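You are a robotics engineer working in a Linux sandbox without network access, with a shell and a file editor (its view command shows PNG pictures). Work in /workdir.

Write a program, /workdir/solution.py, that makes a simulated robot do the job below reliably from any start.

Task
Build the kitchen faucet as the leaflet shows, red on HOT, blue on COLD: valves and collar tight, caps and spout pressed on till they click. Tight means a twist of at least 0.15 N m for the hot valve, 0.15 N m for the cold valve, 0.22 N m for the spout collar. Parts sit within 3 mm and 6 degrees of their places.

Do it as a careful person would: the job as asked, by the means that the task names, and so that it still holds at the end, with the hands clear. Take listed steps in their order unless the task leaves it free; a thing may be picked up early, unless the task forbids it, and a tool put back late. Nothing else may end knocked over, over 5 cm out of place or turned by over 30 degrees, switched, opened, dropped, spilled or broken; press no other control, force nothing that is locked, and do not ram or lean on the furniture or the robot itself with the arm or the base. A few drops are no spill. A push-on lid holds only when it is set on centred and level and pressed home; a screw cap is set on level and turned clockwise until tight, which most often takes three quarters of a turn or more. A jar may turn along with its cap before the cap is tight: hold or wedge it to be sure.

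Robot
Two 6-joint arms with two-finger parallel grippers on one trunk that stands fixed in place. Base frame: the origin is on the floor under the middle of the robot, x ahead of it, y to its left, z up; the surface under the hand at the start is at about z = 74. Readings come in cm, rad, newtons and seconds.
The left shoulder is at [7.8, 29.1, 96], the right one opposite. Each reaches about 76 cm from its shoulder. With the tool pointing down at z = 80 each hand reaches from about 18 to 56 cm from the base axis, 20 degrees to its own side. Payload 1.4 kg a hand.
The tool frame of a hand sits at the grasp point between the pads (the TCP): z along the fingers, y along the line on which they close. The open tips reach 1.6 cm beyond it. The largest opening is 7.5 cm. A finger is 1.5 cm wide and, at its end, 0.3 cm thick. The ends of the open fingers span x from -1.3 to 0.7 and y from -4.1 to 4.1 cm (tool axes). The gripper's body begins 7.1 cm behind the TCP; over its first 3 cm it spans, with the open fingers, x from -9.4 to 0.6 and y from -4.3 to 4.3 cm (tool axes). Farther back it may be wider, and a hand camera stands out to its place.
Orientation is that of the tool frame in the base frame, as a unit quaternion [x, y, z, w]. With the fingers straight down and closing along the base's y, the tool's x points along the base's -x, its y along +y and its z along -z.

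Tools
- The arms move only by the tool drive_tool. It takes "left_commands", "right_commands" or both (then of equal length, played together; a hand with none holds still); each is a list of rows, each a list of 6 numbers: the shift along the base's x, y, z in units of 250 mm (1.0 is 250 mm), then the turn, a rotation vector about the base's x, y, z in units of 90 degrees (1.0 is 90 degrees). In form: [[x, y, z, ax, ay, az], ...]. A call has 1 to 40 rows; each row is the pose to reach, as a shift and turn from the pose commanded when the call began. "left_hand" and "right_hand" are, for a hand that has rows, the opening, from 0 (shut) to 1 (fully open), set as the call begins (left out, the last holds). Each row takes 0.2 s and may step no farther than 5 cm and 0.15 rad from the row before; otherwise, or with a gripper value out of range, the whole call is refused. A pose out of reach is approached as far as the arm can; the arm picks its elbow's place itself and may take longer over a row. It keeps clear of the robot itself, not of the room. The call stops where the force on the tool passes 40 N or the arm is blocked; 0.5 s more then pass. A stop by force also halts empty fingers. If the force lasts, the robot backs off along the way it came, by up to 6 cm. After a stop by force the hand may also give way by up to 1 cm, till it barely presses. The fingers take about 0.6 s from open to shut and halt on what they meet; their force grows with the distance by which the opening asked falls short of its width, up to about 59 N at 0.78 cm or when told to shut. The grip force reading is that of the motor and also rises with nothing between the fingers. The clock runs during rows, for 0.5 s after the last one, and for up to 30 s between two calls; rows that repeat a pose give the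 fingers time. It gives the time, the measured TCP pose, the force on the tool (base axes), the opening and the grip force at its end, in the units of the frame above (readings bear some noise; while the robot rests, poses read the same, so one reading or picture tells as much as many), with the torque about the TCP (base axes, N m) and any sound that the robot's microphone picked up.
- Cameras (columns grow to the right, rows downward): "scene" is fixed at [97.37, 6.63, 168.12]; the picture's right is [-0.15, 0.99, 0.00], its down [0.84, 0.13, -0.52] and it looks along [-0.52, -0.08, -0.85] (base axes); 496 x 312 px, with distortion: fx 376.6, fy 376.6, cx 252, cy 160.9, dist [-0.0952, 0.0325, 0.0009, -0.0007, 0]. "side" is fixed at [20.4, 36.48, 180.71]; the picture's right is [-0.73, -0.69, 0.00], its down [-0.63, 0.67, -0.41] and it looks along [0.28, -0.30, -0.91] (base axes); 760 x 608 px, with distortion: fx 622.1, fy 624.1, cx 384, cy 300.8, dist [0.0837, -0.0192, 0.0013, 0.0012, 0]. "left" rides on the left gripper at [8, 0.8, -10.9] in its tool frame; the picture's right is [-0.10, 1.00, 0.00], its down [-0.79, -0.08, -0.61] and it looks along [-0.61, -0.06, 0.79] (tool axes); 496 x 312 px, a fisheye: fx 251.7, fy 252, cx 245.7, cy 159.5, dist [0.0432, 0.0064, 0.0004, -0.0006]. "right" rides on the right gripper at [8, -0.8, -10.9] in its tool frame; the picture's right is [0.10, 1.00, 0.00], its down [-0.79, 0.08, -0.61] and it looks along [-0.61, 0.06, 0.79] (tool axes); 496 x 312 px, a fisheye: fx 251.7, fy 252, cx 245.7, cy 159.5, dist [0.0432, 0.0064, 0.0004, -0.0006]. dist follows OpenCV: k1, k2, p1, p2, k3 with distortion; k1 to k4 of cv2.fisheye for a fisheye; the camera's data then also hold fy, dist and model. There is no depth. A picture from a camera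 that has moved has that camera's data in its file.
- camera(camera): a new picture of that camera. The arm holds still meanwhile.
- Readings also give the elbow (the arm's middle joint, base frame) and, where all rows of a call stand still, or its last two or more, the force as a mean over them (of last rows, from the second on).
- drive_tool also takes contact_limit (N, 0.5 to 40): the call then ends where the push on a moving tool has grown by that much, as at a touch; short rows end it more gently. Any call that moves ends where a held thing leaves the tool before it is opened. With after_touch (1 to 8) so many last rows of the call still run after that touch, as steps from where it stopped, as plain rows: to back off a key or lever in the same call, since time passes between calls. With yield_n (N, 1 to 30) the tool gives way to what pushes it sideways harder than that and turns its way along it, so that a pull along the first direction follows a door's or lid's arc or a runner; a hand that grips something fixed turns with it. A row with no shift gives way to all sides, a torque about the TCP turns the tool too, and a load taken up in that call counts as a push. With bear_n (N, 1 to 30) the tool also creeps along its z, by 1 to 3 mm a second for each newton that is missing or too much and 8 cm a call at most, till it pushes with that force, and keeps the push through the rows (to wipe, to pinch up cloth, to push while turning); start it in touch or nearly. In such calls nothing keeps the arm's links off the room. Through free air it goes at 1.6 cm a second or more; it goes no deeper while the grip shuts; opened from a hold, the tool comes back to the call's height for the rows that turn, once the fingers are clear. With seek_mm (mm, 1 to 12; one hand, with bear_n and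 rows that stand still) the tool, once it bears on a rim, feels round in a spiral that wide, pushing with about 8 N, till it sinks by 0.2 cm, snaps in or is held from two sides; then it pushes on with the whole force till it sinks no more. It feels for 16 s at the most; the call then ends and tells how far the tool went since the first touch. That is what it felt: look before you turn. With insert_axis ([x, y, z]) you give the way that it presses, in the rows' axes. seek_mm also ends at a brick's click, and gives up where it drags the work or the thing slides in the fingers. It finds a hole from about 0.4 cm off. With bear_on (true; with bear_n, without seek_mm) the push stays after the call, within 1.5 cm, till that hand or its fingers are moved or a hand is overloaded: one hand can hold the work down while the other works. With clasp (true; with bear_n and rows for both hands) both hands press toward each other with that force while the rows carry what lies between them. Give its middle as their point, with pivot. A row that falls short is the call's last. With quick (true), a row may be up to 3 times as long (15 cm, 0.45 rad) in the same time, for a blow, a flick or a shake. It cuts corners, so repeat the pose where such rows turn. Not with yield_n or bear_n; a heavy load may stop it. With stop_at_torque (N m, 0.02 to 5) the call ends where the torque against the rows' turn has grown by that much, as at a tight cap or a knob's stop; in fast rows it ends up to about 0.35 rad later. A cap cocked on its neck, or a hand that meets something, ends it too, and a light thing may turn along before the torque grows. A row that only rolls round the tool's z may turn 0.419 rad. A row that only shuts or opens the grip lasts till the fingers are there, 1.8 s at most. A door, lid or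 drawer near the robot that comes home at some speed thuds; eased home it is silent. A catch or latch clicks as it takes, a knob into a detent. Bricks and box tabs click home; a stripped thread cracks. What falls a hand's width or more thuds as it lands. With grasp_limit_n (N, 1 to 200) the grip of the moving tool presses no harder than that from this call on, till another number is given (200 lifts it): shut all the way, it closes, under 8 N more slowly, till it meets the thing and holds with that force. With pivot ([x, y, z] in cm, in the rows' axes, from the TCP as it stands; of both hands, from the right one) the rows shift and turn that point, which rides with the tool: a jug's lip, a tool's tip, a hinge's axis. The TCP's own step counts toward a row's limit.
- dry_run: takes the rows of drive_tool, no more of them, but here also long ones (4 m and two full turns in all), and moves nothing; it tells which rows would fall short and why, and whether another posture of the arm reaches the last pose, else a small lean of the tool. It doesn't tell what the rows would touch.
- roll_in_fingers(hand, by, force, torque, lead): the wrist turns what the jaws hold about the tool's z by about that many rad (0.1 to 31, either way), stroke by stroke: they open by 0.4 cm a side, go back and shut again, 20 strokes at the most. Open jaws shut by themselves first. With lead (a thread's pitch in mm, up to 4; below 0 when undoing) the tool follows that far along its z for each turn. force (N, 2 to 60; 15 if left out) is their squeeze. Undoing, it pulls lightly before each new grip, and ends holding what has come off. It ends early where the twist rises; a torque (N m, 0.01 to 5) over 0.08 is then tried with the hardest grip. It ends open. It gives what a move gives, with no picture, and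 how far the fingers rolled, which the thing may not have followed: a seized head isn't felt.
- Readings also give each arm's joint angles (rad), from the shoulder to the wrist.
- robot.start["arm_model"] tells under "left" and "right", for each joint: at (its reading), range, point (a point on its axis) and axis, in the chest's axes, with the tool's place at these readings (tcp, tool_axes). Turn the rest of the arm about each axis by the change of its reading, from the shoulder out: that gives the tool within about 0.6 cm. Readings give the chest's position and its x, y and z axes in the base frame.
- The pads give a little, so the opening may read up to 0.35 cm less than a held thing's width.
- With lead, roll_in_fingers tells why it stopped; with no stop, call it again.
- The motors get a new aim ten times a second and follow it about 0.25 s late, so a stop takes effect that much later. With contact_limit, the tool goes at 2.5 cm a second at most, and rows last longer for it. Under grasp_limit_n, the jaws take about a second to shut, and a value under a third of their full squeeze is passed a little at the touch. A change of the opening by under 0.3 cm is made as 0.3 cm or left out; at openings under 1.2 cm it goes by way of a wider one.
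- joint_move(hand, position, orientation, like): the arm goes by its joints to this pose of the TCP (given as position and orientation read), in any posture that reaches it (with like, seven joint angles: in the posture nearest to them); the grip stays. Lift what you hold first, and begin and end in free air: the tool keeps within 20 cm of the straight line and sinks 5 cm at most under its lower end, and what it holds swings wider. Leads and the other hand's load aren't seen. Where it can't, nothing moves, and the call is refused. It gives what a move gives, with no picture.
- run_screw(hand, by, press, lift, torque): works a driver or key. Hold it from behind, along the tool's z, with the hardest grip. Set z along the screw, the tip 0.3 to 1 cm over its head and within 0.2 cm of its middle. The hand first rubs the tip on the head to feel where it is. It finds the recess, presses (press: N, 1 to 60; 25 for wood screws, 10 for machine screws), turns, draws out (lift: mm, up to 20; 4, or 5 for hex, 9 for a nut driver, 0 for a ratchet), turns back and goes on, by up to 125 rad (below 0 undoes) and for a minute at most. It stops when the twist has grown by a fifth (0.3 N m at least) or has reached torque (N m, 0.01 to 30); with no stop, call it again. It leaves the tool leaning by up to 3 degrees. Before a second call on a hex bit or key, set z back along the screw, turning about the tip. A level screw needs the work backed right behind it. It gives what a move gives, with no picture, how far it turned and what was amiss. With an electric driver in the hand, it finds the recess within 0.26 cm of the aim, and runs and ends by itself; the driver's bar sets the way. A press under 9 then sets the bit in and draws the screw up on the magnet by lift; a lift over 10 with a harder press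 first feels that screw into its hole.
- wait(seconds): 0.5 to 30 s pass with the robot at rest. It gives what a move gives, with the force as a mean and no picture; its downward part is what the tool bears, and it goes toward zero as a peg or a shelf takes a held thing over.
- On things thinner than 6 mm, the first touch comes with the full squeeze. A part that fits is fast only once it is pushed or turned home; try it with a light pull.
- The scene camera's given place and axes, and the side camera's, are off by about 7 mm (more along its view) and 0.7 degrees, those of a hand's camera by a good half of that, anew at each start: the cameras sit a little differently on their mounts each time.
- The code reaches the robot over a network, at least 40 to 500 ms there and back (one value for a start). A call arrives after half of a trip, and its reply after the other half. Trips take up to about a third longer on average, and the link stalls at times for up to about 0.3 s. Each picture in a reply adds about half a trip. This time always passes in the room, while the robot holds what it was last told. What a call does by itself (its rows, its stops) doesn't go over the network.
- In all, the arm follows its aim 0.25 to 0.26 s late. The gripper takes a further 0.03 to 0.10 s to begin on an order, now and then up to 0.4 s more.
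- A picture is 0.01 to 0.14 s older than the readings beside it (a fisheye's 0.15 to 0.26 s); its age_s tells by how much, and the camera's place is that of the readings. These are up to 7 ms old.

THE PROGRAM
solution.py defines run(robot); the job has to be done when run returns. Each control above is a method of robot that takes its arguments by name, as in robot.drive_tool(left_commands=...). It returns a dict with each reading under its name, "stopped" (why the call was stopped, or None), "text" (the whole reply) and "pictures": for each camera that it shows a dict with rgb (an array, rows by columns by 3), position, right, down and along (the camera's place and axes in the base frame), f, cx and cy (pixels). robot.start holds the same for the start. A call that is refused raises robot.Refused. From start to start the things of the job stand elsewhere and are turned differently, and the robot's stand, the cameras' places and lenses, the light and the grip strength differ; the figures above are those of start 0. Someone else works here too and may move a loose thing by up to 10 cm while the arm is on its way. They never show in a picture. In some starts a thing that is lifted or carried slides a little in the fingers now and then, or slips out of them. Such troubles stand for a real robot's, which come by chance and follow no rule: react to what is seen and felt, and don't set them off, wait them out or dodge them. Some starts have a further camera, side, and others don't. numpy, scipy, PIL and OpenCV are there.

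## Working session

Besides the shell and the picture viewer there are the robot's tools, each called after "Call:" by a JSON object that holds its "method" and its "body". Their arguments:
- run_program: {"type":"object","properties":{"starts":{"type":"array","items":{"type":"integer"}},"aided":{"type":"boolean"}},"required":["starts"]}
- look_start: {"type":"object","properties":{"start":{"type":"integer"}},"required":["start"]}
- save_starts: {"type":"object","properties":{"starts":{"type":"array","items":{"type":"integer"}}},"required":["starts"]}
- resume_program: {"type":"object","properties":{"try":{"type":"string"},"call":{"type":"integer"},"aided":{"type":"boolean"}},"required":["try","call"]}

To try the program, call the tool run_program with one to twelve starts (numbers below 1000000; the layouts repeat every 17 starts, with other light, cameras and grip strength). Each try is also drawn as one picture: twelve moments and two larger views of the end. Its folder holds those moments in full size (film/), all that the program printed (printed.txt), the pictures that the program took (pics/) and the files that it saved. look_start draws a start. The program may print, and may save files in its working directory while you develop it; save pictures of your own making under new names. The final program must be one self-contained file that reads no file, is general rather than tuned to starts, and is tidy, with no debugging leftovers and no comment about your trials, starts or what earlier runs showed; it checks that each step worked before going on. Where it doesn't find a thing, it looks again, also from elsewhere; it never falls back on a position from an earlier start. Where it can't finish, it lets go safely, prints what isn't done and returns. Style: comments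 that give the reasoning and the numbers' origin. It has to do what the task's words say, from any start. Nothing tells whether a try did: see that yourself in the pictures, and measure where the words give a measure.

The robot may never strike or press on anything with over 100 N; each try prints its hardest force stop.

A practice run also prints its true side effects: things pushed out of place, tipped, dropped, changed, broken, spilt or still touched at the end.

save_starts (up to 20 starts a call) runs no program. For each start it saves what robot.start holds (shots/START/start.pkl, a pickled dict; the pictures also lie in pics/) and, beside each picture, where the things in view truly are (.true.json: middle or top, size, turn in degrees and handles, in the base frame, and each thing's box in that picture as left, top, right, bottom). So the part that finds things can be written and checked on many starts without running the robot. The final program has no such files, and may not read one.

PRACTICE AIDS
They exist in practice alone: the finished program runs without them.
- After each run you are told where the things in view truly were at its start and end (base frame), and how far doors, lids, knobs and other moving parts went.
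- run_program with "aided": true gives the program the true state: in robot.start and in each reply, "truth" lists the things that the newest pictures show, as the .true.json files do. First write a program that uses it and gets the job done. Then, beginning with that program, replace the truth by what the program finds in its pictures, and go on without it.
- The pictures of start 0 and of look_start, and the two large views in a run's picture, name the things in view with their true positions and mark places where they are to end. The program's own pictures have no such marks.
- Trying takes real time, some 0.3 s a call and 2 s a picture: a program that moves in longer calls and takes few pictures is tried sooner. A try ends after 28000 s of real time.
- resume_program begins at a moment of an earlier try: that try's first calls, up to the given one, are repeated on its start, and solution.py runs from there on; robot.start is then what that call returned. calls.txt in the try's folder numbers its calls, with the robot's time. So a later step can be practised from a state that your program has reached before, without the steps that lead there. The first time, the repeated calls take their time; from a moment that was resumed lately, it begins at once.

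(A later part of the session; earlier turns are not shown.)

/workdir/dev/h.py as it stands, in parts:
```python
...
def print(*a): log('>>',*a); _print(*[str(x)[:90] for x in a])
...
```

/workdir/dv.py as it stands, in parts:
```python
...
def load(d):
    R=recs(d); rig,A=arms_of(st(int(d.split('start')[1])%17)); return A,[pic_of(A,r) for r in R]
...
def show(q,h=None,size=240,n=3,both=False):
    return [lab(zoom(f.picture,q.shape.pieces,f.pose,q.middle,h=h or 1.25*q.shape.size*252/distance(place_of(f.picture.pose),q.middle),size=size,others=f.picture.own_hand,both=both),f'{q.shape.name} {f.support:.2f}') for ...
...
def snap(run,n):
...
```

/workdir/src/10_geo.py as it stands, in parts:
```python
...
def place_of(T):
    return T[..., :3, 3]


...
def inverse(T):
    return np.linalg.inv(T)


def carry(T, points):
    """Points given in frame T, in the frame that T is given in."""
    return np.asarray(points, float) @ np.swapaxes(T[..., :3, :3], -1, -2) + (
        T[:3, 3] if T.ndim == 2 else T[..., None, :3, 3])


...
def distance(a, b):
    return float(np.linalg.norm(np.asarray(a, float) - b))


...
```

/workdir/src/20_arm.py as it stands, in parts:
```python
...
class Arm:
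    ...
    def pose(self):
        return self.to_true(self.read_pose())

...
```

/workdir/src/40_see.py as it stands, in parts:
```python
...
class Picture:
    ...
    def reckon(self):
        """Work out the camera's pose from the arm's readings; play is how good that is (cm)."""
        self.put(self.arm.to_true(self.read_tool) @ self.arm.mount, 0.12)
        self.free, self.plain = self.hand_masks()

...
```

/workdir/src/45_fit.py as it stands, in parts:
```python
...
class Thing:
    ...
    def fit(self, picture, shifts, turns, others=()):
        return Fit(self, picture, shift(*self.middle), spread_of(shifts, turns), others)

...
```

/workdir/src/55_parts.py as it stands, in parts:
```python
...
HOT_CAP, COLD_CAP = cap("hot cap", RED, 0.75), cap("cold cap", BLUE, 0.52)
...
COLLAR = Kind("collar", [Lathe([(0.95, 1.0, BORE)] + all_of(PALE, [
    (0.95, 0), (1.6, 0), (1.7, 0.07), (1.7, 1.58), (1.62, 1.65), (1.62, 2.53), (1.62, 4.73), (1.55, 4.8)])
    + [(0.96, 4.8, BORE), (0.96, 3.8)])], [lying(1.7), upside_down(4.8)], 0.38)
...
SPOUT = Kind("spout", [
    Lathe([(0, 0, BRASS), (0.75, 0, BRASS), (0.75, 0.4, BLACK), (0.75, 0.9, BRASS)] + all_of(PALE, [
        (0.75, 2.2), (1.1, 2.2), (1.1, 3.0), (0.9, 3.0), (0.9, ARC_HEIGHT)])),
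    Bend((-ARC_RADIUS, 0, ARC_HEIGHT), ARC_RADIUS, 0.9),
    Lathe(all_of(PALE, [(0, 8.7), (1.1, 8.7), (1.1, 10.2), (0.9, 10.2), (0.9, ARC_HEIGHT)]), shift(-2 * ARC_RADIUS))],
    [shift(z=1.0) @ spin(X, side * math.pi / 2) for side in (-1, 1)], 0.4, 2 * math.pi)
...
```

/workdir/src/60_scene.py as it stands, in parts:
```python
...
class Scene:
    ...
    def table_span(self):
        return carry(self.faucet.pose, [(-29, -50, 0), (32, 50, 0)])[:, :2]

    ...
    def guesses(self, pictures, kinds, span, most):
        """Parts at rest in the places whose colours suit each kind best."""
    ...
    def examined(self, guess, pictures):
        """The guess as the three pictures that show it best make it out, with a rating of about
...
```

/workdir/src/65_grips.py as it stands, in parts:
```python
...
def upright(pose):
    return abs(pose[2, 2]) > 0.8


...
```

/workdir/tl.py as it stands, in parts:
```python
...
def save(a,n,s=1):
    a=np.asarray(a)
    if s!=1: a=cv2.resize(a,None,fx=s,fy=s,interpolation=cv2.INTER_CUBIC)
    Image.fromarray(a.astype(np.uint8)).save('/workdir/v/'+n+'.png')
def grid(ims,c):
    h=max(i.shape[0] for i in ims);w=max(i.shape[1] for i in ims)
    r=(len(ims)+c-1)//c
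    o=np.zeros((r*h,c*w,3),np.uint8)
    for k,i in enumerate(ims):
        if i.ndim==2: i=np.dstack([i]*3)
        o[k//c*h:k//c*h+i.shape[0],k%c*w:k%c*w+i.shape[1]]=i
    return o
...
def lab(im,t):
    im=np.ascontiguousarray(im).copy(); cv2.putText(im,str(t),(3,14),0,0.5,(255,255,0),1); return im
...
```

```bash
cd /workdir && grep -n "STEP spout" -A75 runs/029_start42/log.txt | cut -c1-250 | grep -v "sink 3\.[3-6]" ; echo; grep -n "STEP spout" -A40 runs/029_start39/log.txt | cut -c1-250
```

```text
229:[1224 1941s] STEP spout
230-[1224 1941s]    next_move spout right grip 0 cost 0.5 tilt 32>30 from [ 47.29 -26.18  83.41] rest None
231-[1231 1954s]    inspect pic 214 0.80 0.34/207 0.31/206 moved [-0.16 -0.65  0.04] err [-0.11  0.04 -0.04] tilt 0/1 true [47.4, -27.2, 83.5] yaw -91.0
232-[1231 1954s]    next_move spout right grip 0 cost 0.5 tilt 30>30 from [ 47.13 -26.83  83.46] rest None
233-[1238 1966s]    take pic 215 0.32/199 0.34/207 0.47/141 width 1.75 force 58.7 hold [ 5.55  0.01 15.08]
234-[1247 1981s]    measure pic 218 d 0.62 off [-0.29  0.39] z 85.90 hold [ 5.73  0.52 15.12] ['0.42/133 0.34/150 0.28/149', '0.39/190 0.34/156 0.28/148'] err [-0.14  0.17 -0.07] tilt 1/1 true [32.9, 5.0, 94.5] yaw -89.0
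235-[1255 1988s]    measure pic 221 d 0.26 off [-0.15 -0.48] z 84.11 hold [ 5.58  0.54 15.24] ['0.45/158 0.41/154 0.37/166'] err [-0.09  0.08 -0.21] tilt 0/2 true [32.9, 4.5, 92.8] yaw -90.0
236-[1263 1996s]    measure pic 224 d 0.17 off [ 0.2  -0.15] z 84.53 hold [ 5.45  0.59 15.21] ['0.39/153 0.37/163 0.38/148'] err [ 0.01  0.17 -0.23] tilt 1/2 true [33.1, 4.7, 93.2] yaw -90.0
240-[1302 2032s]    measure pic 227 d 0.08 off [-0.13 -0.28] z 84.47 hold [ 5.5   0.56 15.21] ['0.44/152 0.39/151 0.35/168', '0.36/184 0.40/151 0.39/164'] err [-0.1   0.15 -0.21] tilt 1/3 true [33.0, 4.7, 93.2] yaw -90.0
241-[1310 2040s]    measure pic 230 d 0.29 off [ 0.06 -0.36] z 84.09 hold [ 5.35  0.71 15.28] ['0.37/176 0.40/173 0.41/153'] err [ 0.03  0.29 -0.19] tilt 1/3 true [32.9, 4.5, 92.7] yaw -90.0
242-[1318 2048s]    measure pic 233 d 0.18 off [-0.11 -0.26] z 84.41 hold [ 5.46  0.63 15.21] ['0.43/156 0.40/149 0.35/170'] err [-0.19  0.12 -0.27] tilt 1/3 true [33.1, 4.7, 93.2] yaw -90.0
246-[1352 2079s]    measure pic 236 d 0.12 off [ 0.14 -0.05] z 84.39 hold [ 5.5   0.62 15.25] ['0.43/132 0.35/166 0.32/160', '0.42/142 0.38/163 0.31/162'] err [-0.17  0.13 -0.25] tilt 1/3 true [33.4, 4.9, 93.2] yaw -90.0
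247-[1360 2087s]    measure pic 239 d 0.16 off [-0.22 -0.48] z 84.03 hold [ 5.46  0.54 15.32] ['0.42/154 0.37/154 0.39/166'] err [-0.12  0.15 -0.2 ] tilt 1/3 true [33.0, 4.5, 92.8] yaw -90.0
251-[1406 2128s]    measure pic 242 d 0.18 off [ 0.31 -0.04] z 84.65 hold [ 5.41  0.61 15.19] ['0.39/152 0.37/162 0.33/155', '0.42/145 0.40/159 0.32/160'] err [-0.08  0.2  -0.15] tilt 0/2 true [33.4, 4.9, 93.3] yaw -90.0
252-[1414 2136s]    measure pic 245 d 0.15 off [-0.11 -0.49] z 84.11 hold [ 5.54  0.62 15.28] ['0.44/151 0.38/153 0.35/168'] err [-0.09  0.21 -0.27] tilt 1/3 true [33.0, 4.4, 92.9] yaw -90.0
256-[1451 2171s]    insert SETBACK the spout doesn't go in
257-[1451 2171s] >> Setback: the spout doesn't go in
258-[1463 2187s]    sink 2.00 3.0 74.78/-2 74.67/-2 74.55/-1 74.35/-1 74.02/-1 73.90/-1 73.80/4 73.76/7 foot [-7.49 -3.15]
259-[1467 2192s]    set_down ok
260-[1467 2192s]    lay_aside ok
261-[1531 2275s]    search pic 266 for ['spout'] near [25.11  2.07 82.26] {'reach': np.float64(20.388936422945314)} found [] truth [('swan neck spout', [24.0, 1.4, 79.3], 28)]
262:[1531 2275s] STEP spout
263-[1537 2290s]    check pic 268 BLIND False rating 0.48 0.18/135 0.20/208 off [ 0.37  0.57 -0.51] err [11.75  8.13 10.47] tilt 8/28 true [24.0, 1.4, 79.3] yaw -90.0
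264-[1645 2480s]    search pic 303 for ['spout'] near None {'away': 30.0} found [] truth [('swan neck spout', [24.0, 1.3, 79.4], 28)]
265-[1748 2687s]    ! None right hand out of reach, approached as far as the arm can: row 24 (row 24: joint 4 at its end (1 is at the shoulder); short by 1.1 cm and 0.017 rad)
266-[1767 2722s]    search pic 342 for ['spout'] near None {'away': 24.0} found [('spout', 0.62, [31.8, -4.7, 82.5])] truth [('swan neck spout', [24.1, 0.6, 79.6], 86)]
267-[1767 2722s]    next_move spout right grip 0 cost 0.6 tilt 30>30 from [31.76 -4.69 82.5 ] rest None
268-[1773 2748s]    inspect pic 344 0.86 0.35/163 moved [-8.25  8.34 -7.55] err [-0.27  3.02 -4.66] tilt 90/86 true [24.2, 0.5, 79.6] yaw 124.0
269-[1773 2748s]    next_move spout left grip 5 cost 14.2 tilt 7>8 from [23.52  3.65 74.94] rest (array([35.  ,  4.27, 75.  ]), np.False_)
270-[1780 2771s]    inspect pic 346 0.67 0.25/199 0.29/190 moved [  4.93 -11.02   0.12] err [ 4.57 -8.05 -4.54] tilt 89/87 true [24.2, 0.5, 79.6] yaw 123.0
271-[1780 2771s]    next_move spout left grip 6 cost 15.2 tilt 6>23 from [28.45 -7.37 75.06] rest (array([15.2 ,  4.27, 75.  ]), np.False_)
272-[1787 2793s]    approach FAILED [-0.19  0.56  0.24]
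273-[1788 2795s]    take SETBACK the fingers met something on their way to the spout
274-[1788 2795s] >> Setback: the fingers met something on their way to the spout
275:[1788 2795s] STEP spout
276-[1788 2795s]    next_move spout right grip 5 cost 16.4 tilt 6>8 from [28.45 -7.37 75.06] rest (array([ 35.13, -14.98,  75.  ]), np.False_)
277-[1795 2820s]    inspect pic 349 0.81 0.33/163 moved [-4.04 11.84 -0.13] err [ 0.63  3.92 -4.77] tilt 91/90 true [24.2, 0.4, 79.7] yaw 118.0
278-[1795 2820s]    next_move spout left grip 5 cost 10.5 tilt 23>68 from [24.41  4.46 74.93] rest None
279-[1802 2846s]    inspect pic 351 0.68 0.29/228 0.26/210 moved [-1.81 -2.26 -0.04] err [-1.2   1.68 -4.81] tilt 91/90 true [24.2, 0.4, 79.7] yaw 118.0
280-[1802 2846s]    next_move spout right grip 6 cost 15.1 tilt 31>30 from [22.6   2.21 74.89] rest (array([34.94, 11.77, 75.  ]), np.False_)
281-[1810 2872s]    take pic 352 0.26/278 width 1.68 force 58.9 hold [-4.62 -0.15  4.39]
282-[1820 2884s]    approach FAILED [-0.53 -0.16  0.31]
283-[1822 2886s]    sink 2.00 3.0 76.13/5 76.08/9 76.03/12 foot [-4.07  5.91]
284-[1826 2890s]    set_down ok
285-[1826 2890s]    next_move spout left grip 5 cost 8.6 tilt 23>68 from [24.04  9.08 75.05] rest None
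286-[1833 2915s]    inspect pic 354 1.07 0.46/206 0.41/190 moved [ 1.03  0.77 -0.22] err [ 0.54 -0.5  -1.77] tilt 97/104 true [25.0, 10.2, 76.6] yaw 50.0
287-[1833 2915s]    next_move spout left grip 5 cost 8.9 tilt 29>68 from [25.08  9.85 74.83] rest None
288-[1844 2947s]    take pic 355 0.45/208 0.31/205 0.26/217 width 1.61 force 58.7 hold [5.83 0.02 3.39]
289-[1853 2968s]    measure pic 358 d 2.32 off [0.14 0.78] z 84.16 hold [ 7.66 -0.07  2.94] ['0.22/285 0.22/156 0.24/147', '0.29/238 0.21/162 0.29/154'] err [ 0.14 -2.08 -0.73] tilt 7/7 true [33.3, 6.7, 93.5] yaw -95.0
290-[1861 2980s]    measure pic 361 d 0.44 off [ 0.46 -0.33] z 84.01 hold [ 7.33 -0.01  3.07] ['0.26/214 0.27/153 0.25/165'] err [ 0.3  -2.29 -0.15] tilt 1/0 true [33.2, 6.9, 92.7] yaw -94.0
291-[1869 2992s]    measure pic 364 d 0.37 off [ 0.32 -0.09] z 84.09 hold [ 7.08 -0.02  2.88] ['0.23/210 0.21/171 0.29/153'] err [ 0.21 -2.3   0.05] tilt 1/1 true [33.2, 7.0, 92.6] yaw -95.0
292-[1877 3003s]    measure pic 367 d 0.34 off [ 0.26 -0.29] z 84.14 hold [ 6.8  -0.07  2.9 ] ['0.23/235 0.26/155 0.16/173'] err [ 0.13 -2.3   0.38] tilt 1/1 true [33.2, 7.0, 92.3] yaw -96.0
296-[1918 3041s]    measure pic 370 d 1.30 off [ 0.19 -0.63] z 83.17 hold [ 7.71 -0.24  3.21] ['0.26/251 0.19/162 0.13/167', '0.23/264 0.30/172 0.27/171'] err [ 0.05 -1.79 -0.42] tilt 3/0 true [33.4, 7.1, 92.2] yaw -98.0
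297-[1926 3052s]    measure pic 373 d 0.24 off [ 0.16 -0.1 ] z 83.61 hold [ 7.87 -0.33  3.16] ['0.31/238 0.20/151 0.22/176'] err [ 0.42 -1.56 -0.58] tilt 1/2 true [32.9, 6.5, 92.8] yaw -91.0
301-[1981 3107s]    measure pic 376 d 0.08 off [ 0.34 -0.49] z 83.85 hold [ 7.92 -0.39  3.17] ['0.26/268 0.25/172 0.22/152', '0.28/258 0.25/175 0.27/150'] err [ 0.34 -1.6  -0.58] tilt 1/3 true [33.1, 6.2, 93.0] yaw -91.0
302-[1989 3118s]    measure pic 379 d 0.32 off [ 0.31 -0.38] z 83.59 hold [ 8.08 -0.34  3.35] ['0.29/264 0.23/149 0.19/175'] err [ 0.41 -1.46 -0.84] tilt 2/3 true [33.0, 6.2, 93.0] yaw -90.0
303-[1997 3129s]    measure pic 382 d 0.28 off [ 0.14 -0.15] z 84.03 hold [ 7.94 -0.26  3.18] ['0.27/266 0.20/173 0.26/151'] err [ 0.49 -1.45 -0.68] tilt 1/4 true [32.8, 6.1, 93.3] yaw -90.0
304-[2005 3140s]    measure pic 385 d 0.15 off [ 0.16 -0.2 ] z 83.83 hold [ 7.92 -0.34  3.25] ['0.28/266 0.27/151 0.22/175'] err [ 0.41 -1.49 -0.64] tilt 1/4 true [32.8, 6.1, 93.0] yaw -90.0
308-[2059 3195s]    measure pic 388 d 0.15 off [ 0.19 -0.68] z 83.99 hold [ 7.99 -0.26  3.19] ['0.29/269 0.25/172 0.23/159', '0.29/269 0.24/177 0.23/159'] err [ 0.41 -1.52 -0.7 ] tilt 1/3 true [32.8, 5.9, 93.2] yaw -90.0
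309-[2067 3206s]    measure pic 391 d 0.25 off [ 0.1  -0.09] z 83.97 hold [ 8.03 -0.26  2.97] ['0.27/268 0.27/150 0.23/171'] err [ 0.43 -1.31 -0.65] tilt 1/3 true [32.8, 6.1, 93.2] yaw -90.0
310-[2075 3217s]    measure pic 394 d 0.27 off [ 0.2 -0. ] z 83.96 hold [ 8.04 -0.23  2.75] ['0.28/264 0.22/169 0.29/148'] err [ 0.33 -1.23 -0.66] tilt 1/3 true [33.0, 6.0, 93.2] yaw -90.0
311-[2083 3228s]    measure pic 397 d 0.50 off [0.38 0.12] z 83.60 hold [8.31 0.01 2.63] ['0.32/257 0.23/153 0.22/170'] err [ 0.35 -1.11 -0.98] tilt 2/3 true [32.9, 6.0, 93.0] yaw -91.0
313-[2134 3278s]    press 27 click 0 82.66/3 82.67/5 82.64/7 82.64/8 .. 82.28/20 82.17/21 82.06/21 82.00/22 81.92/23 81.86/25 81.84/25 81.81/23 81.77/26 81.80/25 81.74/28 foot [-0.11 -0.56]
314-[2148 3299s]    check pic 401 False rating 0.26 0.10/237 0.11/211 off [-0.45  0.08 -0.24] err [-6.48  4.95 10.58] tilt 3/36 true [39.4, 0.1, 79.4] yaw -89.0
315-[2148 3299s] >> Setback: the spout doesn't sit well
316-[2202 3378s]    search pic 418 for ['spout'] near [32.36  5.1  90.16] {'reach': np.float64(20.388936422945314)} found [] truth [('swan neck spout', [39.4, 0.1, 79.4], 36)]
317:[2202 3378s] STEP spout
318-[2208 3391s]    check pic 420 BLIND False rating 0.52 0.24/184 0.19/205 off [ 0.57  0.77 -0.01] err [-0.93 10.51 10.96] tilt 10/36 true [39.4, 0.1, 79.4] yaw -89.0
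319-[2208 3391s] >> Giving up: dev: too many searches
320-[2209 3398s] >> Not done: spout
321-[2209 3398s] END cpu 347 MB 314 pics 420

188:[1308 2104s] STEP spout
189-[1308 2104s]    next_move spout NONE
190-[1315 2133s]    inspect pic 246 1.28 0.59/31 moved [  5.81 -40.94   8.46] err [-2.33  2.57  0.1 ] tilt 0/1 true [70.1, -38.4, 83.4] yaw -26.0
191-[1315 2133s]    next_move spout right grip 1 cost 1.7 tilt 53>52 from [ 66.56 -35.75  83.5 ] rest None
192-[1325 2155s]    inspect SETBACK the spout isn't where it was
193-[1325 2155s] >> Setback: the spout isn't where it was
194-[1352 2194s]    search pic 258 for ['spout'] near [ 66.56 -35.75  83.5 ] {'reach': np.float64(20.388936422945314)} found [] truth [('swan neck spout', [70.1, -38.4, 83.4], 1)]
195:[1352 2194s] STEP spout
196-[1358 2206s]    check pic 260 BLIND False rating 0.46 0.18/169 0.19/183 off [-1.03 -0.04 -0.41] err [-16.11  39.23   5.8 ] tilt 9/1 true [70.1, -38.4, 83.4] yaw -26.0
197-[1358 2206s] >> Giving up: dev: too many searches
198-[1359 2214s] >> Not done: spout
199-[1359 2214s] END cpu 171 MB 286 pics 260
```

```bash
cd /workdir && head -4 runs/029_start39/log.txt | cut -c1-700; python3 - <<E
from dv import *
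import glob
run='029_start39'; last=None
for n in range(1,260):
    r=pickle.load(open(f'runs/{run}/snap{n:04d}.pkl','rb'))
    t=[(t['centre'],t['yaw']) for t in r['truth'] or [] if 'swan' in t['name']]
    s=r['state']['scene']; b=s and [np.round(T[:3,3],1).tolist() for nme,T in s[4] if nme=='spout']
    k=(t[0] if t else last and last[0],b)
    if k!=last: print(n,r['call'],r['cam'],r['tag'],k, s and s[1] is not None and s[1][:2,3]); last=k
E
cat src/60_scene.py
```

```text
[125 210s]    search pic 40 for ['hot cap'] near None {} found [] truth [('hot index cap', [37.0, -34.8, 74.8], 0)]
[125 210s] survey 40 faucet [-1.44 -0.03] True missing ['hot cap'] cpu 42
[125 210s] loose [('seal', 1.05), ('hot valve', 0.97), ('handle', 0.95), ('washer', 0.93), ('washer', 0.92), ('cold cap', 0.91), ('shroud', 0.87), ('handle', 0.84), ('cold valve', 0.84), ('shroud', 0.73), ('collar', 0.59), ('spout', 0.55)]
[125 210s]    next_move washer right grip 0 cost 0.2 tilt 23>23 from [43.41 12.03 75.54] rest None
1 4 left  (([67.7, -36.5, 83.5], -54.0), None) None
13 41 right  (([67.7, -36.5, 83.5], -54.0), []) [ 63.18 -34.37]
29 90 left search (([67.7, -36.5, 83.5], -54.0), [[64.8, 14.5, 75.0]]) [ 63.68 -34.24]
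34 107 right search (([70.0, -38.3, 83.5], -27.0), [[64.8, 14.5, 75.0]]) [ 63.68 -34.24]
35 110 right search (([70.1, -38.4, 83.5], -26.0), [[64.8, 14.5, 75.0]]) [ 63.68 -34.24]
227 1133 right measure (([70.1, -38.4, 83.4], -26.0), [[64.8, 14.5, 75.0]]) [ 63.68 -34.24]
247 1319 right inspect (([70.1, -38.4, 83.4], -26.0), [[70.9, -32.4, 75.0]]) [ 63.68 -34.24]
250 1328 right search (([70.1, -38.4, 83.4], -26.0), []) [ 63.68 -34.24]


# ------------------------------------------------------------------ the scene

# The faucet is screwed to the table, so the table's edges, the walls at its left and back and
# the counter at its right, with the groceries on that, are measured from it.
TABLE_TOP = block(shift(7.0), 34.5, 48.5, 70.0, TABLE)
SURROUNDINGS = [block(shift(y=69.5), 80, 20, 0, 200), block(shift(63.0), 20, 80, 0, 200),
                block(shift(y=-69.5), 80, 20, 0, 92), block(shift(y=-77.0), 80, 20, 0, 112)]
FAUCET_STEPS = [block(np.eye(4), 5, 15, TABLE, BLOCK_TOP), DECK]
FAUCET_PIPES = [drum(pipe.pose, pipe.corners[1, 0], DECK_TOP, pipe.corners[:, 1].max()) for pipe in PIPES]
FAUCET_BRACKETS = block(np.eye(4), 1.3, 17.6, TABLE, 75.0)
BOARD_TOP = 75.0
SOCKET = shift(6.4, -3.0)
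SPOUT_BOARD = [block(np.eye(4), 10, 7.5, TABLE, BOARD_TOP), drum(SOCKET, 1.5, BOARD_TOP, 77.2),
               block(shift(-5.8, 4.3), 2.3, 1.5, BOARD_TOP, 75.6)]
VALVE_BOARD = [block(np.eye(4), 4, 7, TABLE, BOARD_TOP)] + [drum(shift(y=y), 0.3, BOARD_TOP, 76.4) for y in (-3.5, 3.5)]
# The leaflet is an A3 sheet that leans back from its lower edge.
LEAFLET_LEAN = math.radians(27)
LEAFLET = Solid(shift(z=TABLE) @ spin(Y, LEAFLET_LEAN) @ shift(4.0, 0, 14.85), (4.0, 21.0, 14.85))
UNDER_LEAFLET = block(shift(15.0), 15, 21, 0, 1)
LEAFLET_PATTERN = np.concatenate(
    [patch(0, 20.5, TABLE + up, TOP, -0.25, at=(up * math.tan(LEAFLET_LEAN) + 0.3, 0)) for up in (0.5, 2.0, 4.0, 8.0)]
    + [patch(0.75, 20.5, TABLE, TOP, 0.7, at=(-1.25, 0))]
    + [patch(0.5, 0.75, TABLE + 0.5, TOP, 0.15, at=(0.5, y)) for y in (-22.25, 22.25)])
HALF_TURN = np.radians(np.arange(-90, 90, 3))


def over(solids, places, margin=0.0):
    """Which places (x, y) lie over or under one of the solids, or within margin of that."""
    points = np.concatenate([places[..., :2], 0 * places[..., :1]], -1)
    result = np.zeros(places.shape[:-1], bool)
    for solid in solids:
        result |= Solid(solid.pose, (*solid.half[:2], 1000), solid.is_round).gap(points) < margin
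    return result


def board_pattern(board):
    half_x, half_y = board[0].half[:2]
    return np.r_[patch(half_x - 0.25, half_y - 0.25, BOARD_TOP, WOOD, 1.0),
                 patch(half_x + 1.5, half_y + 1.5, BOARD_TOP, WOOD, -0.8, hole=(half_x + 0.4, half_y + 0.4))]


def facing_side(fit, radius, heights):
    """Pixels of the side that a round part turns to the fit's camera, a row for each height."""
    facing = heading(carry(inverse(fit.pose), place_of(fit.picture.pose))) + np.linspace(-0.9, 0.9, 21)
    side = np.stack(np.broadcast_arrays(radius * np.cos(facing), radius * np.sin(facing), np.c_[heights]), -1)
    return fit.picture.project(carry(fit.pose, side))


def band_colour(valve):
    """How red (above 0) or blue (below 0) the pictures of its fits show a valve's band."""
    shares = [sample(fit.picture.materials, facing_side(fit, 0.97, [2.85, 3.05, 3.25])).reshape(-1, PALE + 1) for fit in valve.fits]
    better_half = np.sort(shares, 1)[:, 32:].mean((0, 1))
    return better_half[RED] - better_half[BLUE]


def evidence(part):
    """What speaks for a fitted part against the same part end over end: the edges that were
    found, less half of those that are usual. A collar also has to be rough at its knurled foot,
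    and is less likely to have landed on its head."""
    total = sum(fit.count * (fit.support - part.shape.usual / 2) for fit in part.fits)
    for fit in part.fits if part.shape is COLLAR else []:
        light = np.log(sample(fit.picture.smooth, facing_side(fit, 1.65, np.arange(0.3, 4.55, 0.1))).mean(-1) + 20)
        rough = np.abs(light[2:] - light[:-2]) + 0.005
        total += 12 * (math.log(rough[:16].mean() / rough[-16:].mean()) - (part.pose[2, 2] < -0.8))
    return total


class Scene:
    """Where the faucet, the boards, the leaflet and the parts are."""

    def __init__(self, faucet_pose):
        self.faucet, self.hot_is_left = Thing(FAUCET, faucet_pose), True
        self.spout_board = self.valve_board = self.leaflet = None
        self.loose, self.built = [], []
        self.lost = []       # parts that have gone from where they were last known to be
        self.phantoms = []   # parts that a closer look didn't bear out

    def find_hot_side(self, pictures):
        """A red band round its foot marks the HOT seat, a blue one the COLD."""
        band = np.array([(1.65 * math.cos(angle), 1.65 * math.sin(angle), z)
                         for angle in np.arange(0, 6.2, 0.3) for z in (78.5, 78.7, 78.9)])
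        redness = 0
        for picture, side in itertools.product(pictures, (1, -1)):
            shares = sample(picture.materials, picture.project(carry(self.faucet.pose @ shift(y=side * SEAT_Y), band))).sum(0)
            redness += side * (shares[RED] - shares[BLUE])
        self.hot_is_left = redness >= 0

    def front(self):
        """The faucet's frame, turned so that HOT is toward y and the spout toward -x."""
        return self.faucet.pose @ spin(Z, 0.0 if self.hot_is_left else math.pi)

    def whole(self):
        """The faucet with the parts that are built in."""
        parts = [Thing(part.shape, inverse(self.faucet.pose) @ part.pose) for part in self.built]
        return Thing(Shape(FAUCET.pieces + parts, FAUCET.middle, FAUCET.size), self.faucet.pose)

    def missing(self):
        """The kinds of the parts that are neither built in nor known to be somewhere."""
        return list((Counter(PARTS) - Counter(part.shape for part in self.loose + self.built)).elements())

    def rested(self, part):
        """The part tilted into its nearest rest, unless it leans on something."""
        axis = part.pose[:3, 2]
        lean = min((math.acos(rest[2, 2]) - math.acos(np.clip(axis[2], -1, 1)) for rest in part.shape.rests), key=abs)
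        if abs(lean) < 0.15 and part.shape is not SPOUT and np.ptp(self.ground(carry(part.pose, part.shape.body))) == 0:
            part.pose = frame(part.middle, lean * unit(np.cross(UP, axis))) @ shift(*-part.middle) @ part.pose
        return part

    def on_faucet(self, solids):
        return placed(self.faucet.pose, solids)

    def fixtures(self):
        return (self.on_faucet(FAUCET_STEPS + FAUCET_PIPES + [FAUCET_BRACKETS] + SURROUNDINGS) + placed(self.leaflet, [LEAFLET])
                + placed(self.spout_board, SPOUT_BOARD) + placed(self.valve_board, VALVE_BOARD))

    def hiding(self):
        """The larger things that a part may be hidden behind."""
        return (self.on_faucet(FAUCET_STEPS + FAUCET_PIPES) + placed(self.leaflet, [LEAFLET])
                + placed(self.spout_board, SPOUT_BOARD[1:2]) + [PLATFORM] + self.built)

    def trust(self, eye, points):
        """Hidden points tell nothing; those seen against anything but the table or a board, little."""
        ground = eye + (points - eye) * ((eye[2] - TABLE) / (eye[2] - points[:, 2:]))
        calm = over(self.on_faucet([TABLE_TOP]), ground, -0.5) & ~hidden(eye, ground, self.hiding())
        trust = np.ones(len(points))
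        trust[~calm] = 0.15 * ~hidden(eye, points[~calm], self.hiding())
        return trust

    def ground(self, places):
        """The height of what a part would rest on at these places."""
        height = np.full(places.shape[:-1], TABLE)
        for solid in (placed(self.spout_board, SPOUT_BOARD[:1]) + placed(self.valve_board, VALVE_BOARD[:1])
                      + self.on_faucet(FAUCET_STEPS)):
            height[over([solid], places)] = solid.pose[2, 3] + solid.half[2]
        return height

    def table_span(self):
        return carry(self.faucet.pose, [(-29, -50, 0), (32, 50, 0)])[:, :2]

    def free_table(self, pictures):
        """An overview of the table, and which of its places a board or the leaflet may be at."""
        steps = self.on_faucet(FAUCET_STEPS)
        view = Overview(pictures, *self.table_span(), trust=lambda eye, points: ~hidden(eye, points, steps))
        return view, over(self.on_faucet([TABLE_TOP]), view.grid, -3) & ~over(steps, view.grid, 3)

    def find_spout_board(self, view, free):
        board = view.best(board_pattern(SPOUT_BOARD), HALF_TURN, free, 0.55)
        self.spout_board = self.spout_board if board is None else board

    def find_fixtures(self, pictures):
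        """Find the boards and the leaflet. Their patterns score about 0.85 where they are."""
        view, free = self.free_table(pictures)
        self.find_spout_board(view, free)
        free &= ~over(placed(self.spout_board, SPOUT_BOARD), view.grid, 3)
        self.valve_board = view.best(board_pattern(VALVE_BOARD), HALF_TURN, free, 0.5)
        free &= over(self.on_faucet([block(shift(26.0), 20, 50, 0, 1)]), view.grid)
        self.leaflet = view.best(LEAFLET_PATTERN, HALF_TURN / 2, free, 0.6)

    def guesses(self, pictures, kinds, span, most):
        """Parts at rest in the places whose colours suit each kind best."""
        view = Overview(pictures, *span, ground=self.ground, trust=self.trust)
        anywhere = (over(self.on_faucet([TABLE_TOP]), view.grid, 0.5) & ~over(self.on_faucet(FAUCET_PIPES), view.grid, 0.5)
                    ) * np.where(over(self.on_faucet([DECK, FAUCET_BRACKETS]), view.grid, 1.0), 0.5, 1.0)
        guesses = []
        for kind in dict.fromkeys(kinds):
            # The leaflet's edge looks like chrome, but no part's middle comes that close to it.
            odds = anywhere * ~over(placed(self.leaflet, [UNDER_LEAFLET]), view.grid, 0.4 * np.ptp(kind.body[:, 1]))
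            for rest, pattern in kind.patterns:
                yaws = kind.yaws(rest)
                scores = np.array([view.match(pattern, yaw) for yaw in yaws]) * odds
                best = scores.max(0)
                peaks = np.argwhere((best == ndimage.maximum_filter(best, 17)) & (best > 0.08))
                for i, j in sorted(peaks.tolist(), key=lambda peak: -best[tuple(peak)])[:most]:
                    place = shift(*view.grid[i, j], view.ground[i, j]) @ spin(Z, yaws[scores[:, i, j].argmax()])
                    guesses.append(Thing(kind, place @ rest))
        if SPOUT in kinds and self.spout_board is not None:     # its chrome hardly shows, but its socket is known
            guesses += [Thing(SPOUT, self.spout_board @ spin(Z, yaw) @ raised(SOCKET, BOARD_TOP)) for yaw in (0, math.pi)]
        return guesses

    def examined(self, guess, pictures):
        """The guess as the three pictures that show it best make it out, with a rating of about
        1 if it is right and under 0.6 if it is wrong."""
        kind, hiding = guess.shape, self.hiding()
        points = carry(guess.pose, kind.body[::len(kind.body) // 40])
        worth = [(sample(p.free, p.project(points)) * ~hidden(place_of(p.pose), points, hiding)).mean() ** 2
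                 / distance(place_of(p.pose), guess.middle) for p in pictures]
        pictures = [pictures[k] for k in np.argsort(worth)[::-1][:3] if worth[k] > 0.4 * max(worth)]
        shifts, turns = (0.6, 0.6, 0.15), (0.03, 0.03, 0.15)
        ends = [end.located(pictures, spread_of(shifts, turns), hiding) for end in [guess, guess.flipped()][:1 + kind.reversible]
                if pictures and end.fit(pictures[0], shifts, turns, hiding).support > 0.45 * kind.usual]
        if not ends:
            return guess
        part = max(ends, key=evidence)
        if np.ptp(self.ground(points)) > 0 and part.support > 0.3 * kind.usual:      # it may lean on a step
            leaning = part.located(pictures, spread_of(0.4, 0.2), hiding)
            part = leaning if leaning.support > 1.05 * part.support else part
        part.rating = part.support / kind.usual
        if kind in (HOT_VALVE, COLD_VALVE) and part.fits:
            part.rating *= ramp(band_colour(part) * (1 if kind is HOT_VALVE else -1), -0.05, 0.08)
        part.rating *= 0.8 ** sum(other.shape is kind and distance(other.middle, part.middle) < 2.5 for other in self.phantoms)
        return self.rested(part)

    def find_parts(self, pictures, span, least=0.55):
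        """Add the best rated parts of the missing kinds to the loose ones, no two in one place."""
        parts = [self.examined(guess, pictures) for guess in self.guesses(pictures, self.missing(), span, 6)]
        for part in sorted(parts, key=lambda part: -part.rating):
            if part.rating > least and part.shape in self.missing() and not any(overlap(part, other) for other in self.built):
                rivals = [other for other in self.loose if overlap(part, other)]
                if all(other.shape is not part.shape and other.rating < part.rating for other in rivals):
                    self.loose = [other for other in self.loose if other not in rivals] + [part]
        self.lost = [part for part in self.lost if part.shape in self.missing()]


def overlap(one, two):
    """Whether two parts would fill the same room."""
    return any(b.contains(carry(a.pose, a.shape.body[::7])).mean() > 0.08 for a, b in ((one, two), (two, one))) \
        or distance(one.middle, two.middle) < 1.2
```

```bash
cd /workdir && python3 - <<E
from dv import *
run='029_start39'; ims=[]
for n in range(1,41):
    p=snap(run,n); 
    t=[t for t in p.truth or [] if 'swan' in t['name']]
    if t and len(ims)<12:
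        S=snap(run,29).S
        im=p.rgb.copy()
        ims.append(lab(im,f'{n} {p.arm.name} {p.tag} {np.round(place_of(p.pose))}'))
save(grid(ims,3),'s')
print(S.spout_board, S.faucet.pose[:2,3])
E
```

```text
[[  0.81  -0.59   0.    63.68]
 [  0.59   0.81   0.   -34.24]
 [  0.     0.     1.     0.  ]
 [  0.     0.     0.     1.  ]] [52.06 -5.03]
```

View /workdir/v/s.png

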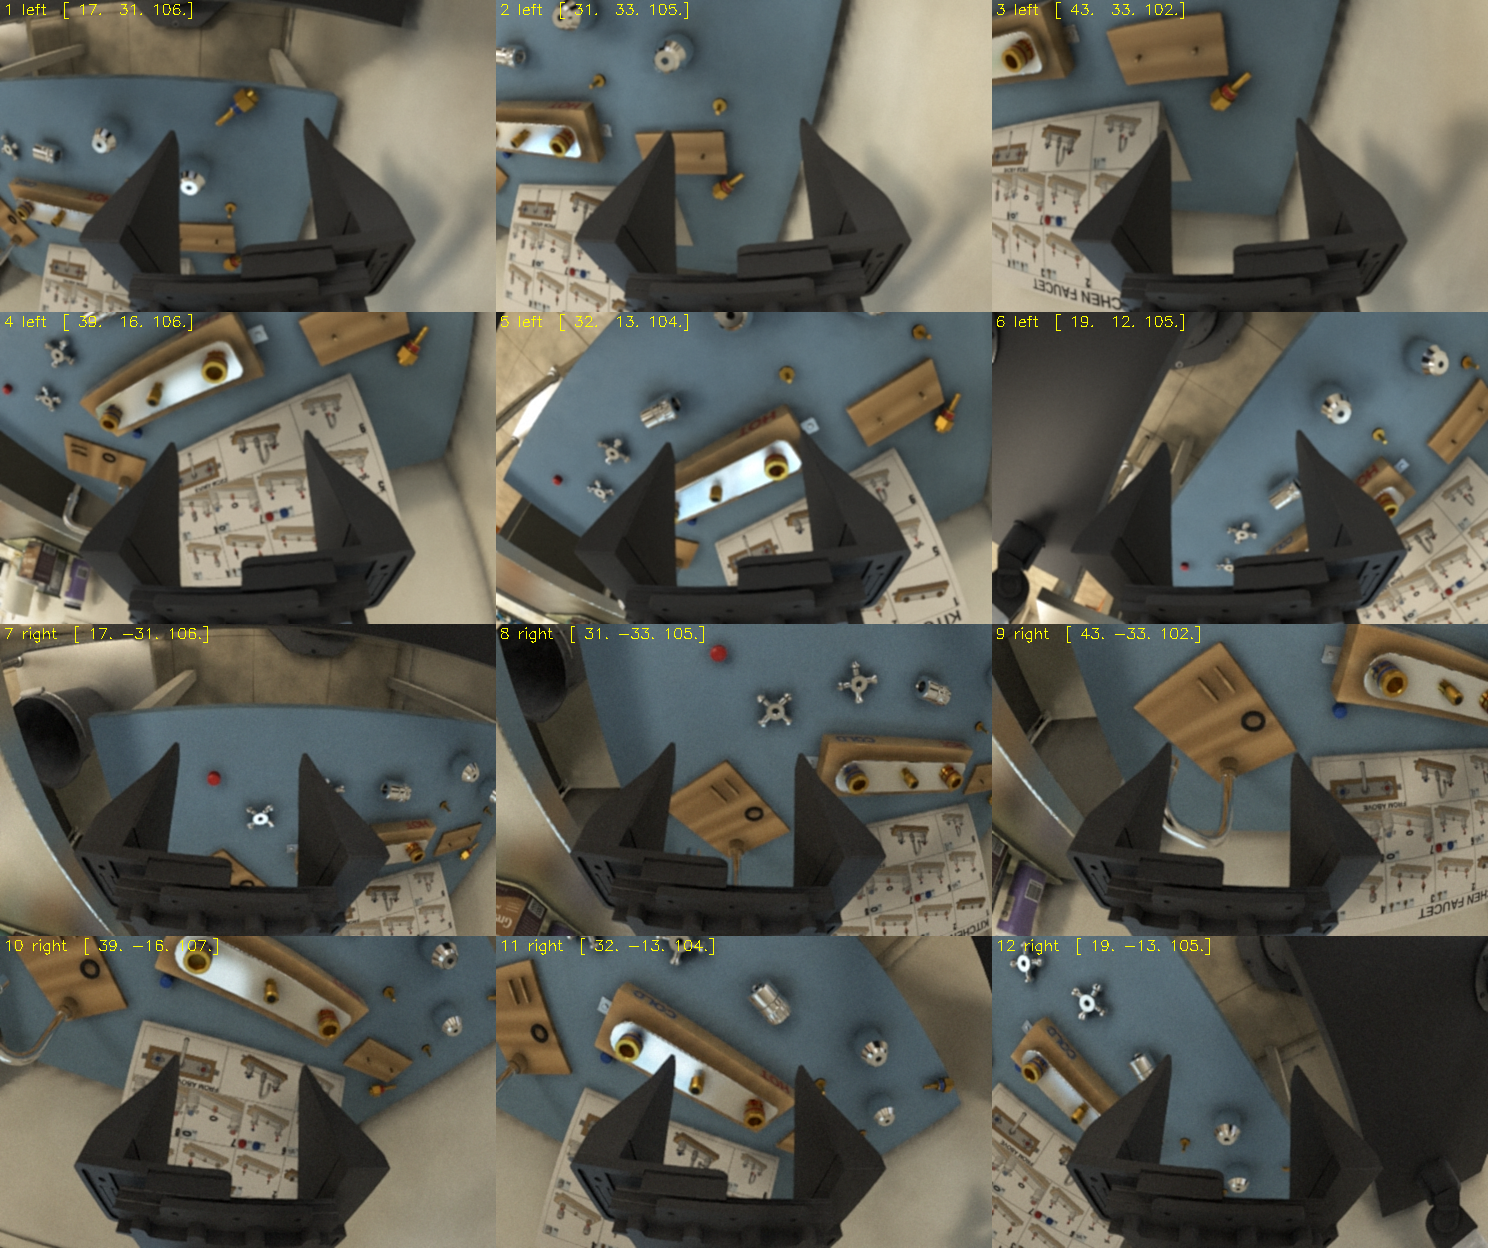

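```bash
cd /workdir && cat > dev/t18.py <<'E'
from dv import *
def survey_of(run,last=28):
    p=snap(run,last+1); S=p.S; P=[]
    for n in range(1,last+1):
        q=snap(run,n); q.arm.errors=p.A[q.arm.name].errors; q.arm.fingertips=p.A[q.arm.name].fingertips; q.reckon(); P.append(q)
    S.loose=[]; S.built=[]
    return S,P,p.G
E
python3 - <<E
exec(open('dev/t18.py').read())
S,P,G=survey_of('029_start39')
ims=[]
for kind in (HOT_CAP,SPOUT,COLLAR):
    for g in S.guesses(P,[kind],S.table_span(),3):
        q=S.examined(g,P); print(kind.name,carry(inverse(G),g.middle),carry(inverse(G),q.middle),round(q.rating,2),[(f.picture.n,round(f.support,2),f.count) for f in q.fits])
        if kind is HOT_CAP and distance(carry(inverse(G),q.middle),(37,-34.8,74.8))<2 or kind is SPOUT and upright(g.pose) and g.pose[2,3]==75 or q.rating>.55:
            if not q.fits: q.fits=[q.fit(P[8],.6,.03)]
            ims+=show(q,n=2)
save(grid(ims,6),'s')
E
```

```text
hot cap [ 36.4  -35.09  74.7 ] [ 36.32 -35.05  74.7 ] 0.48 [(8, np.float64(0.81), 29), (23, np.float64(0.05), 22), (28, np.float64(0.16), 21)]
hot cap [62.15 31.97 74.7 ] [62.16 31.98 74.7 ] 0.28 [(3, np.float64(0.38), 29), (4, np.float64(0.18), 22), (25, np.float64(0.04), 20)]
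hot cap [ 36.9  -35.09  74.97] [ 36.9  -35.09  74.97] 0.0 []
hot cap [62.15 31.72 74.97] [62.15 31.72 74.97] 0.0 []
spout [31.17 34.95 82.5 ] [31.17 34.95 82.5 ] 0.0 []
spout [31.11 27.2  82.5 ] [31.11 27.2  82.5 ] 0.0 []
spout [32.63 29.69 82.5 ] [32.63 29.69 82.5 ] 0.0 []
spout [57.63 -3.75 78.05] [57.63 -3.75 78.05] 0.0 []
spout [72.64 29.89 75.  ] [72.64 29.89 75.  ] 0.0 []
spout [ 64.8  -15.05  75.  ] [ 64.96 -14.93  75.03] 0.55 [(20, np.float64(0.23), 183), (14, np.float64(0.22), 179), (10, np.float64(0.22), 137)]
spout [57.61 -6.75 78.05] [57.61 -6.75 78.05] 0.0 []
spout [63.85 -8.79 75.  ] [63.85 -8.79 75.  ] 0.0 []
spout [72.12 27.65 75.  ] [72.12 27.65 75.  ] 0.0 []
spout [ 67.38 -36.22  83.5 ] [ 67.74 -36.91  83.53] 0.43 [(8, np.float64(0.18), 115)]
spout [ 62.43 -32.38  83.5 ] [ 62.43 -32.38  83.5 ] 0.0 []
collar [26.74 43.99 76.4 ] [26.74 43.99 76.4 ] 0.0 []
collar [39.38 -4.61 76.4 ] [39.38 -4.61 76.4 ] 0.0 []
collar [ 57.76 -53.75  76.4 ] [ 57.76 -53.75  76.4 ] 0.0 []
collar [39.63 -3.61 75.7 ] [39.75 -3.91 75.6 ] 0.59 [(21, np.float64(0.13), 118), (22, np.float64(0.2), 150), (14, np.float64(0.33), 145)]
collar [27.49 43.98 75.7 ] [27.49 43.98 75.7 ] 0.0 []
collar [ 58.51 -53.75  75.7 ] [ 58.51 -53.75  75.7 ] 0.0 []
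```

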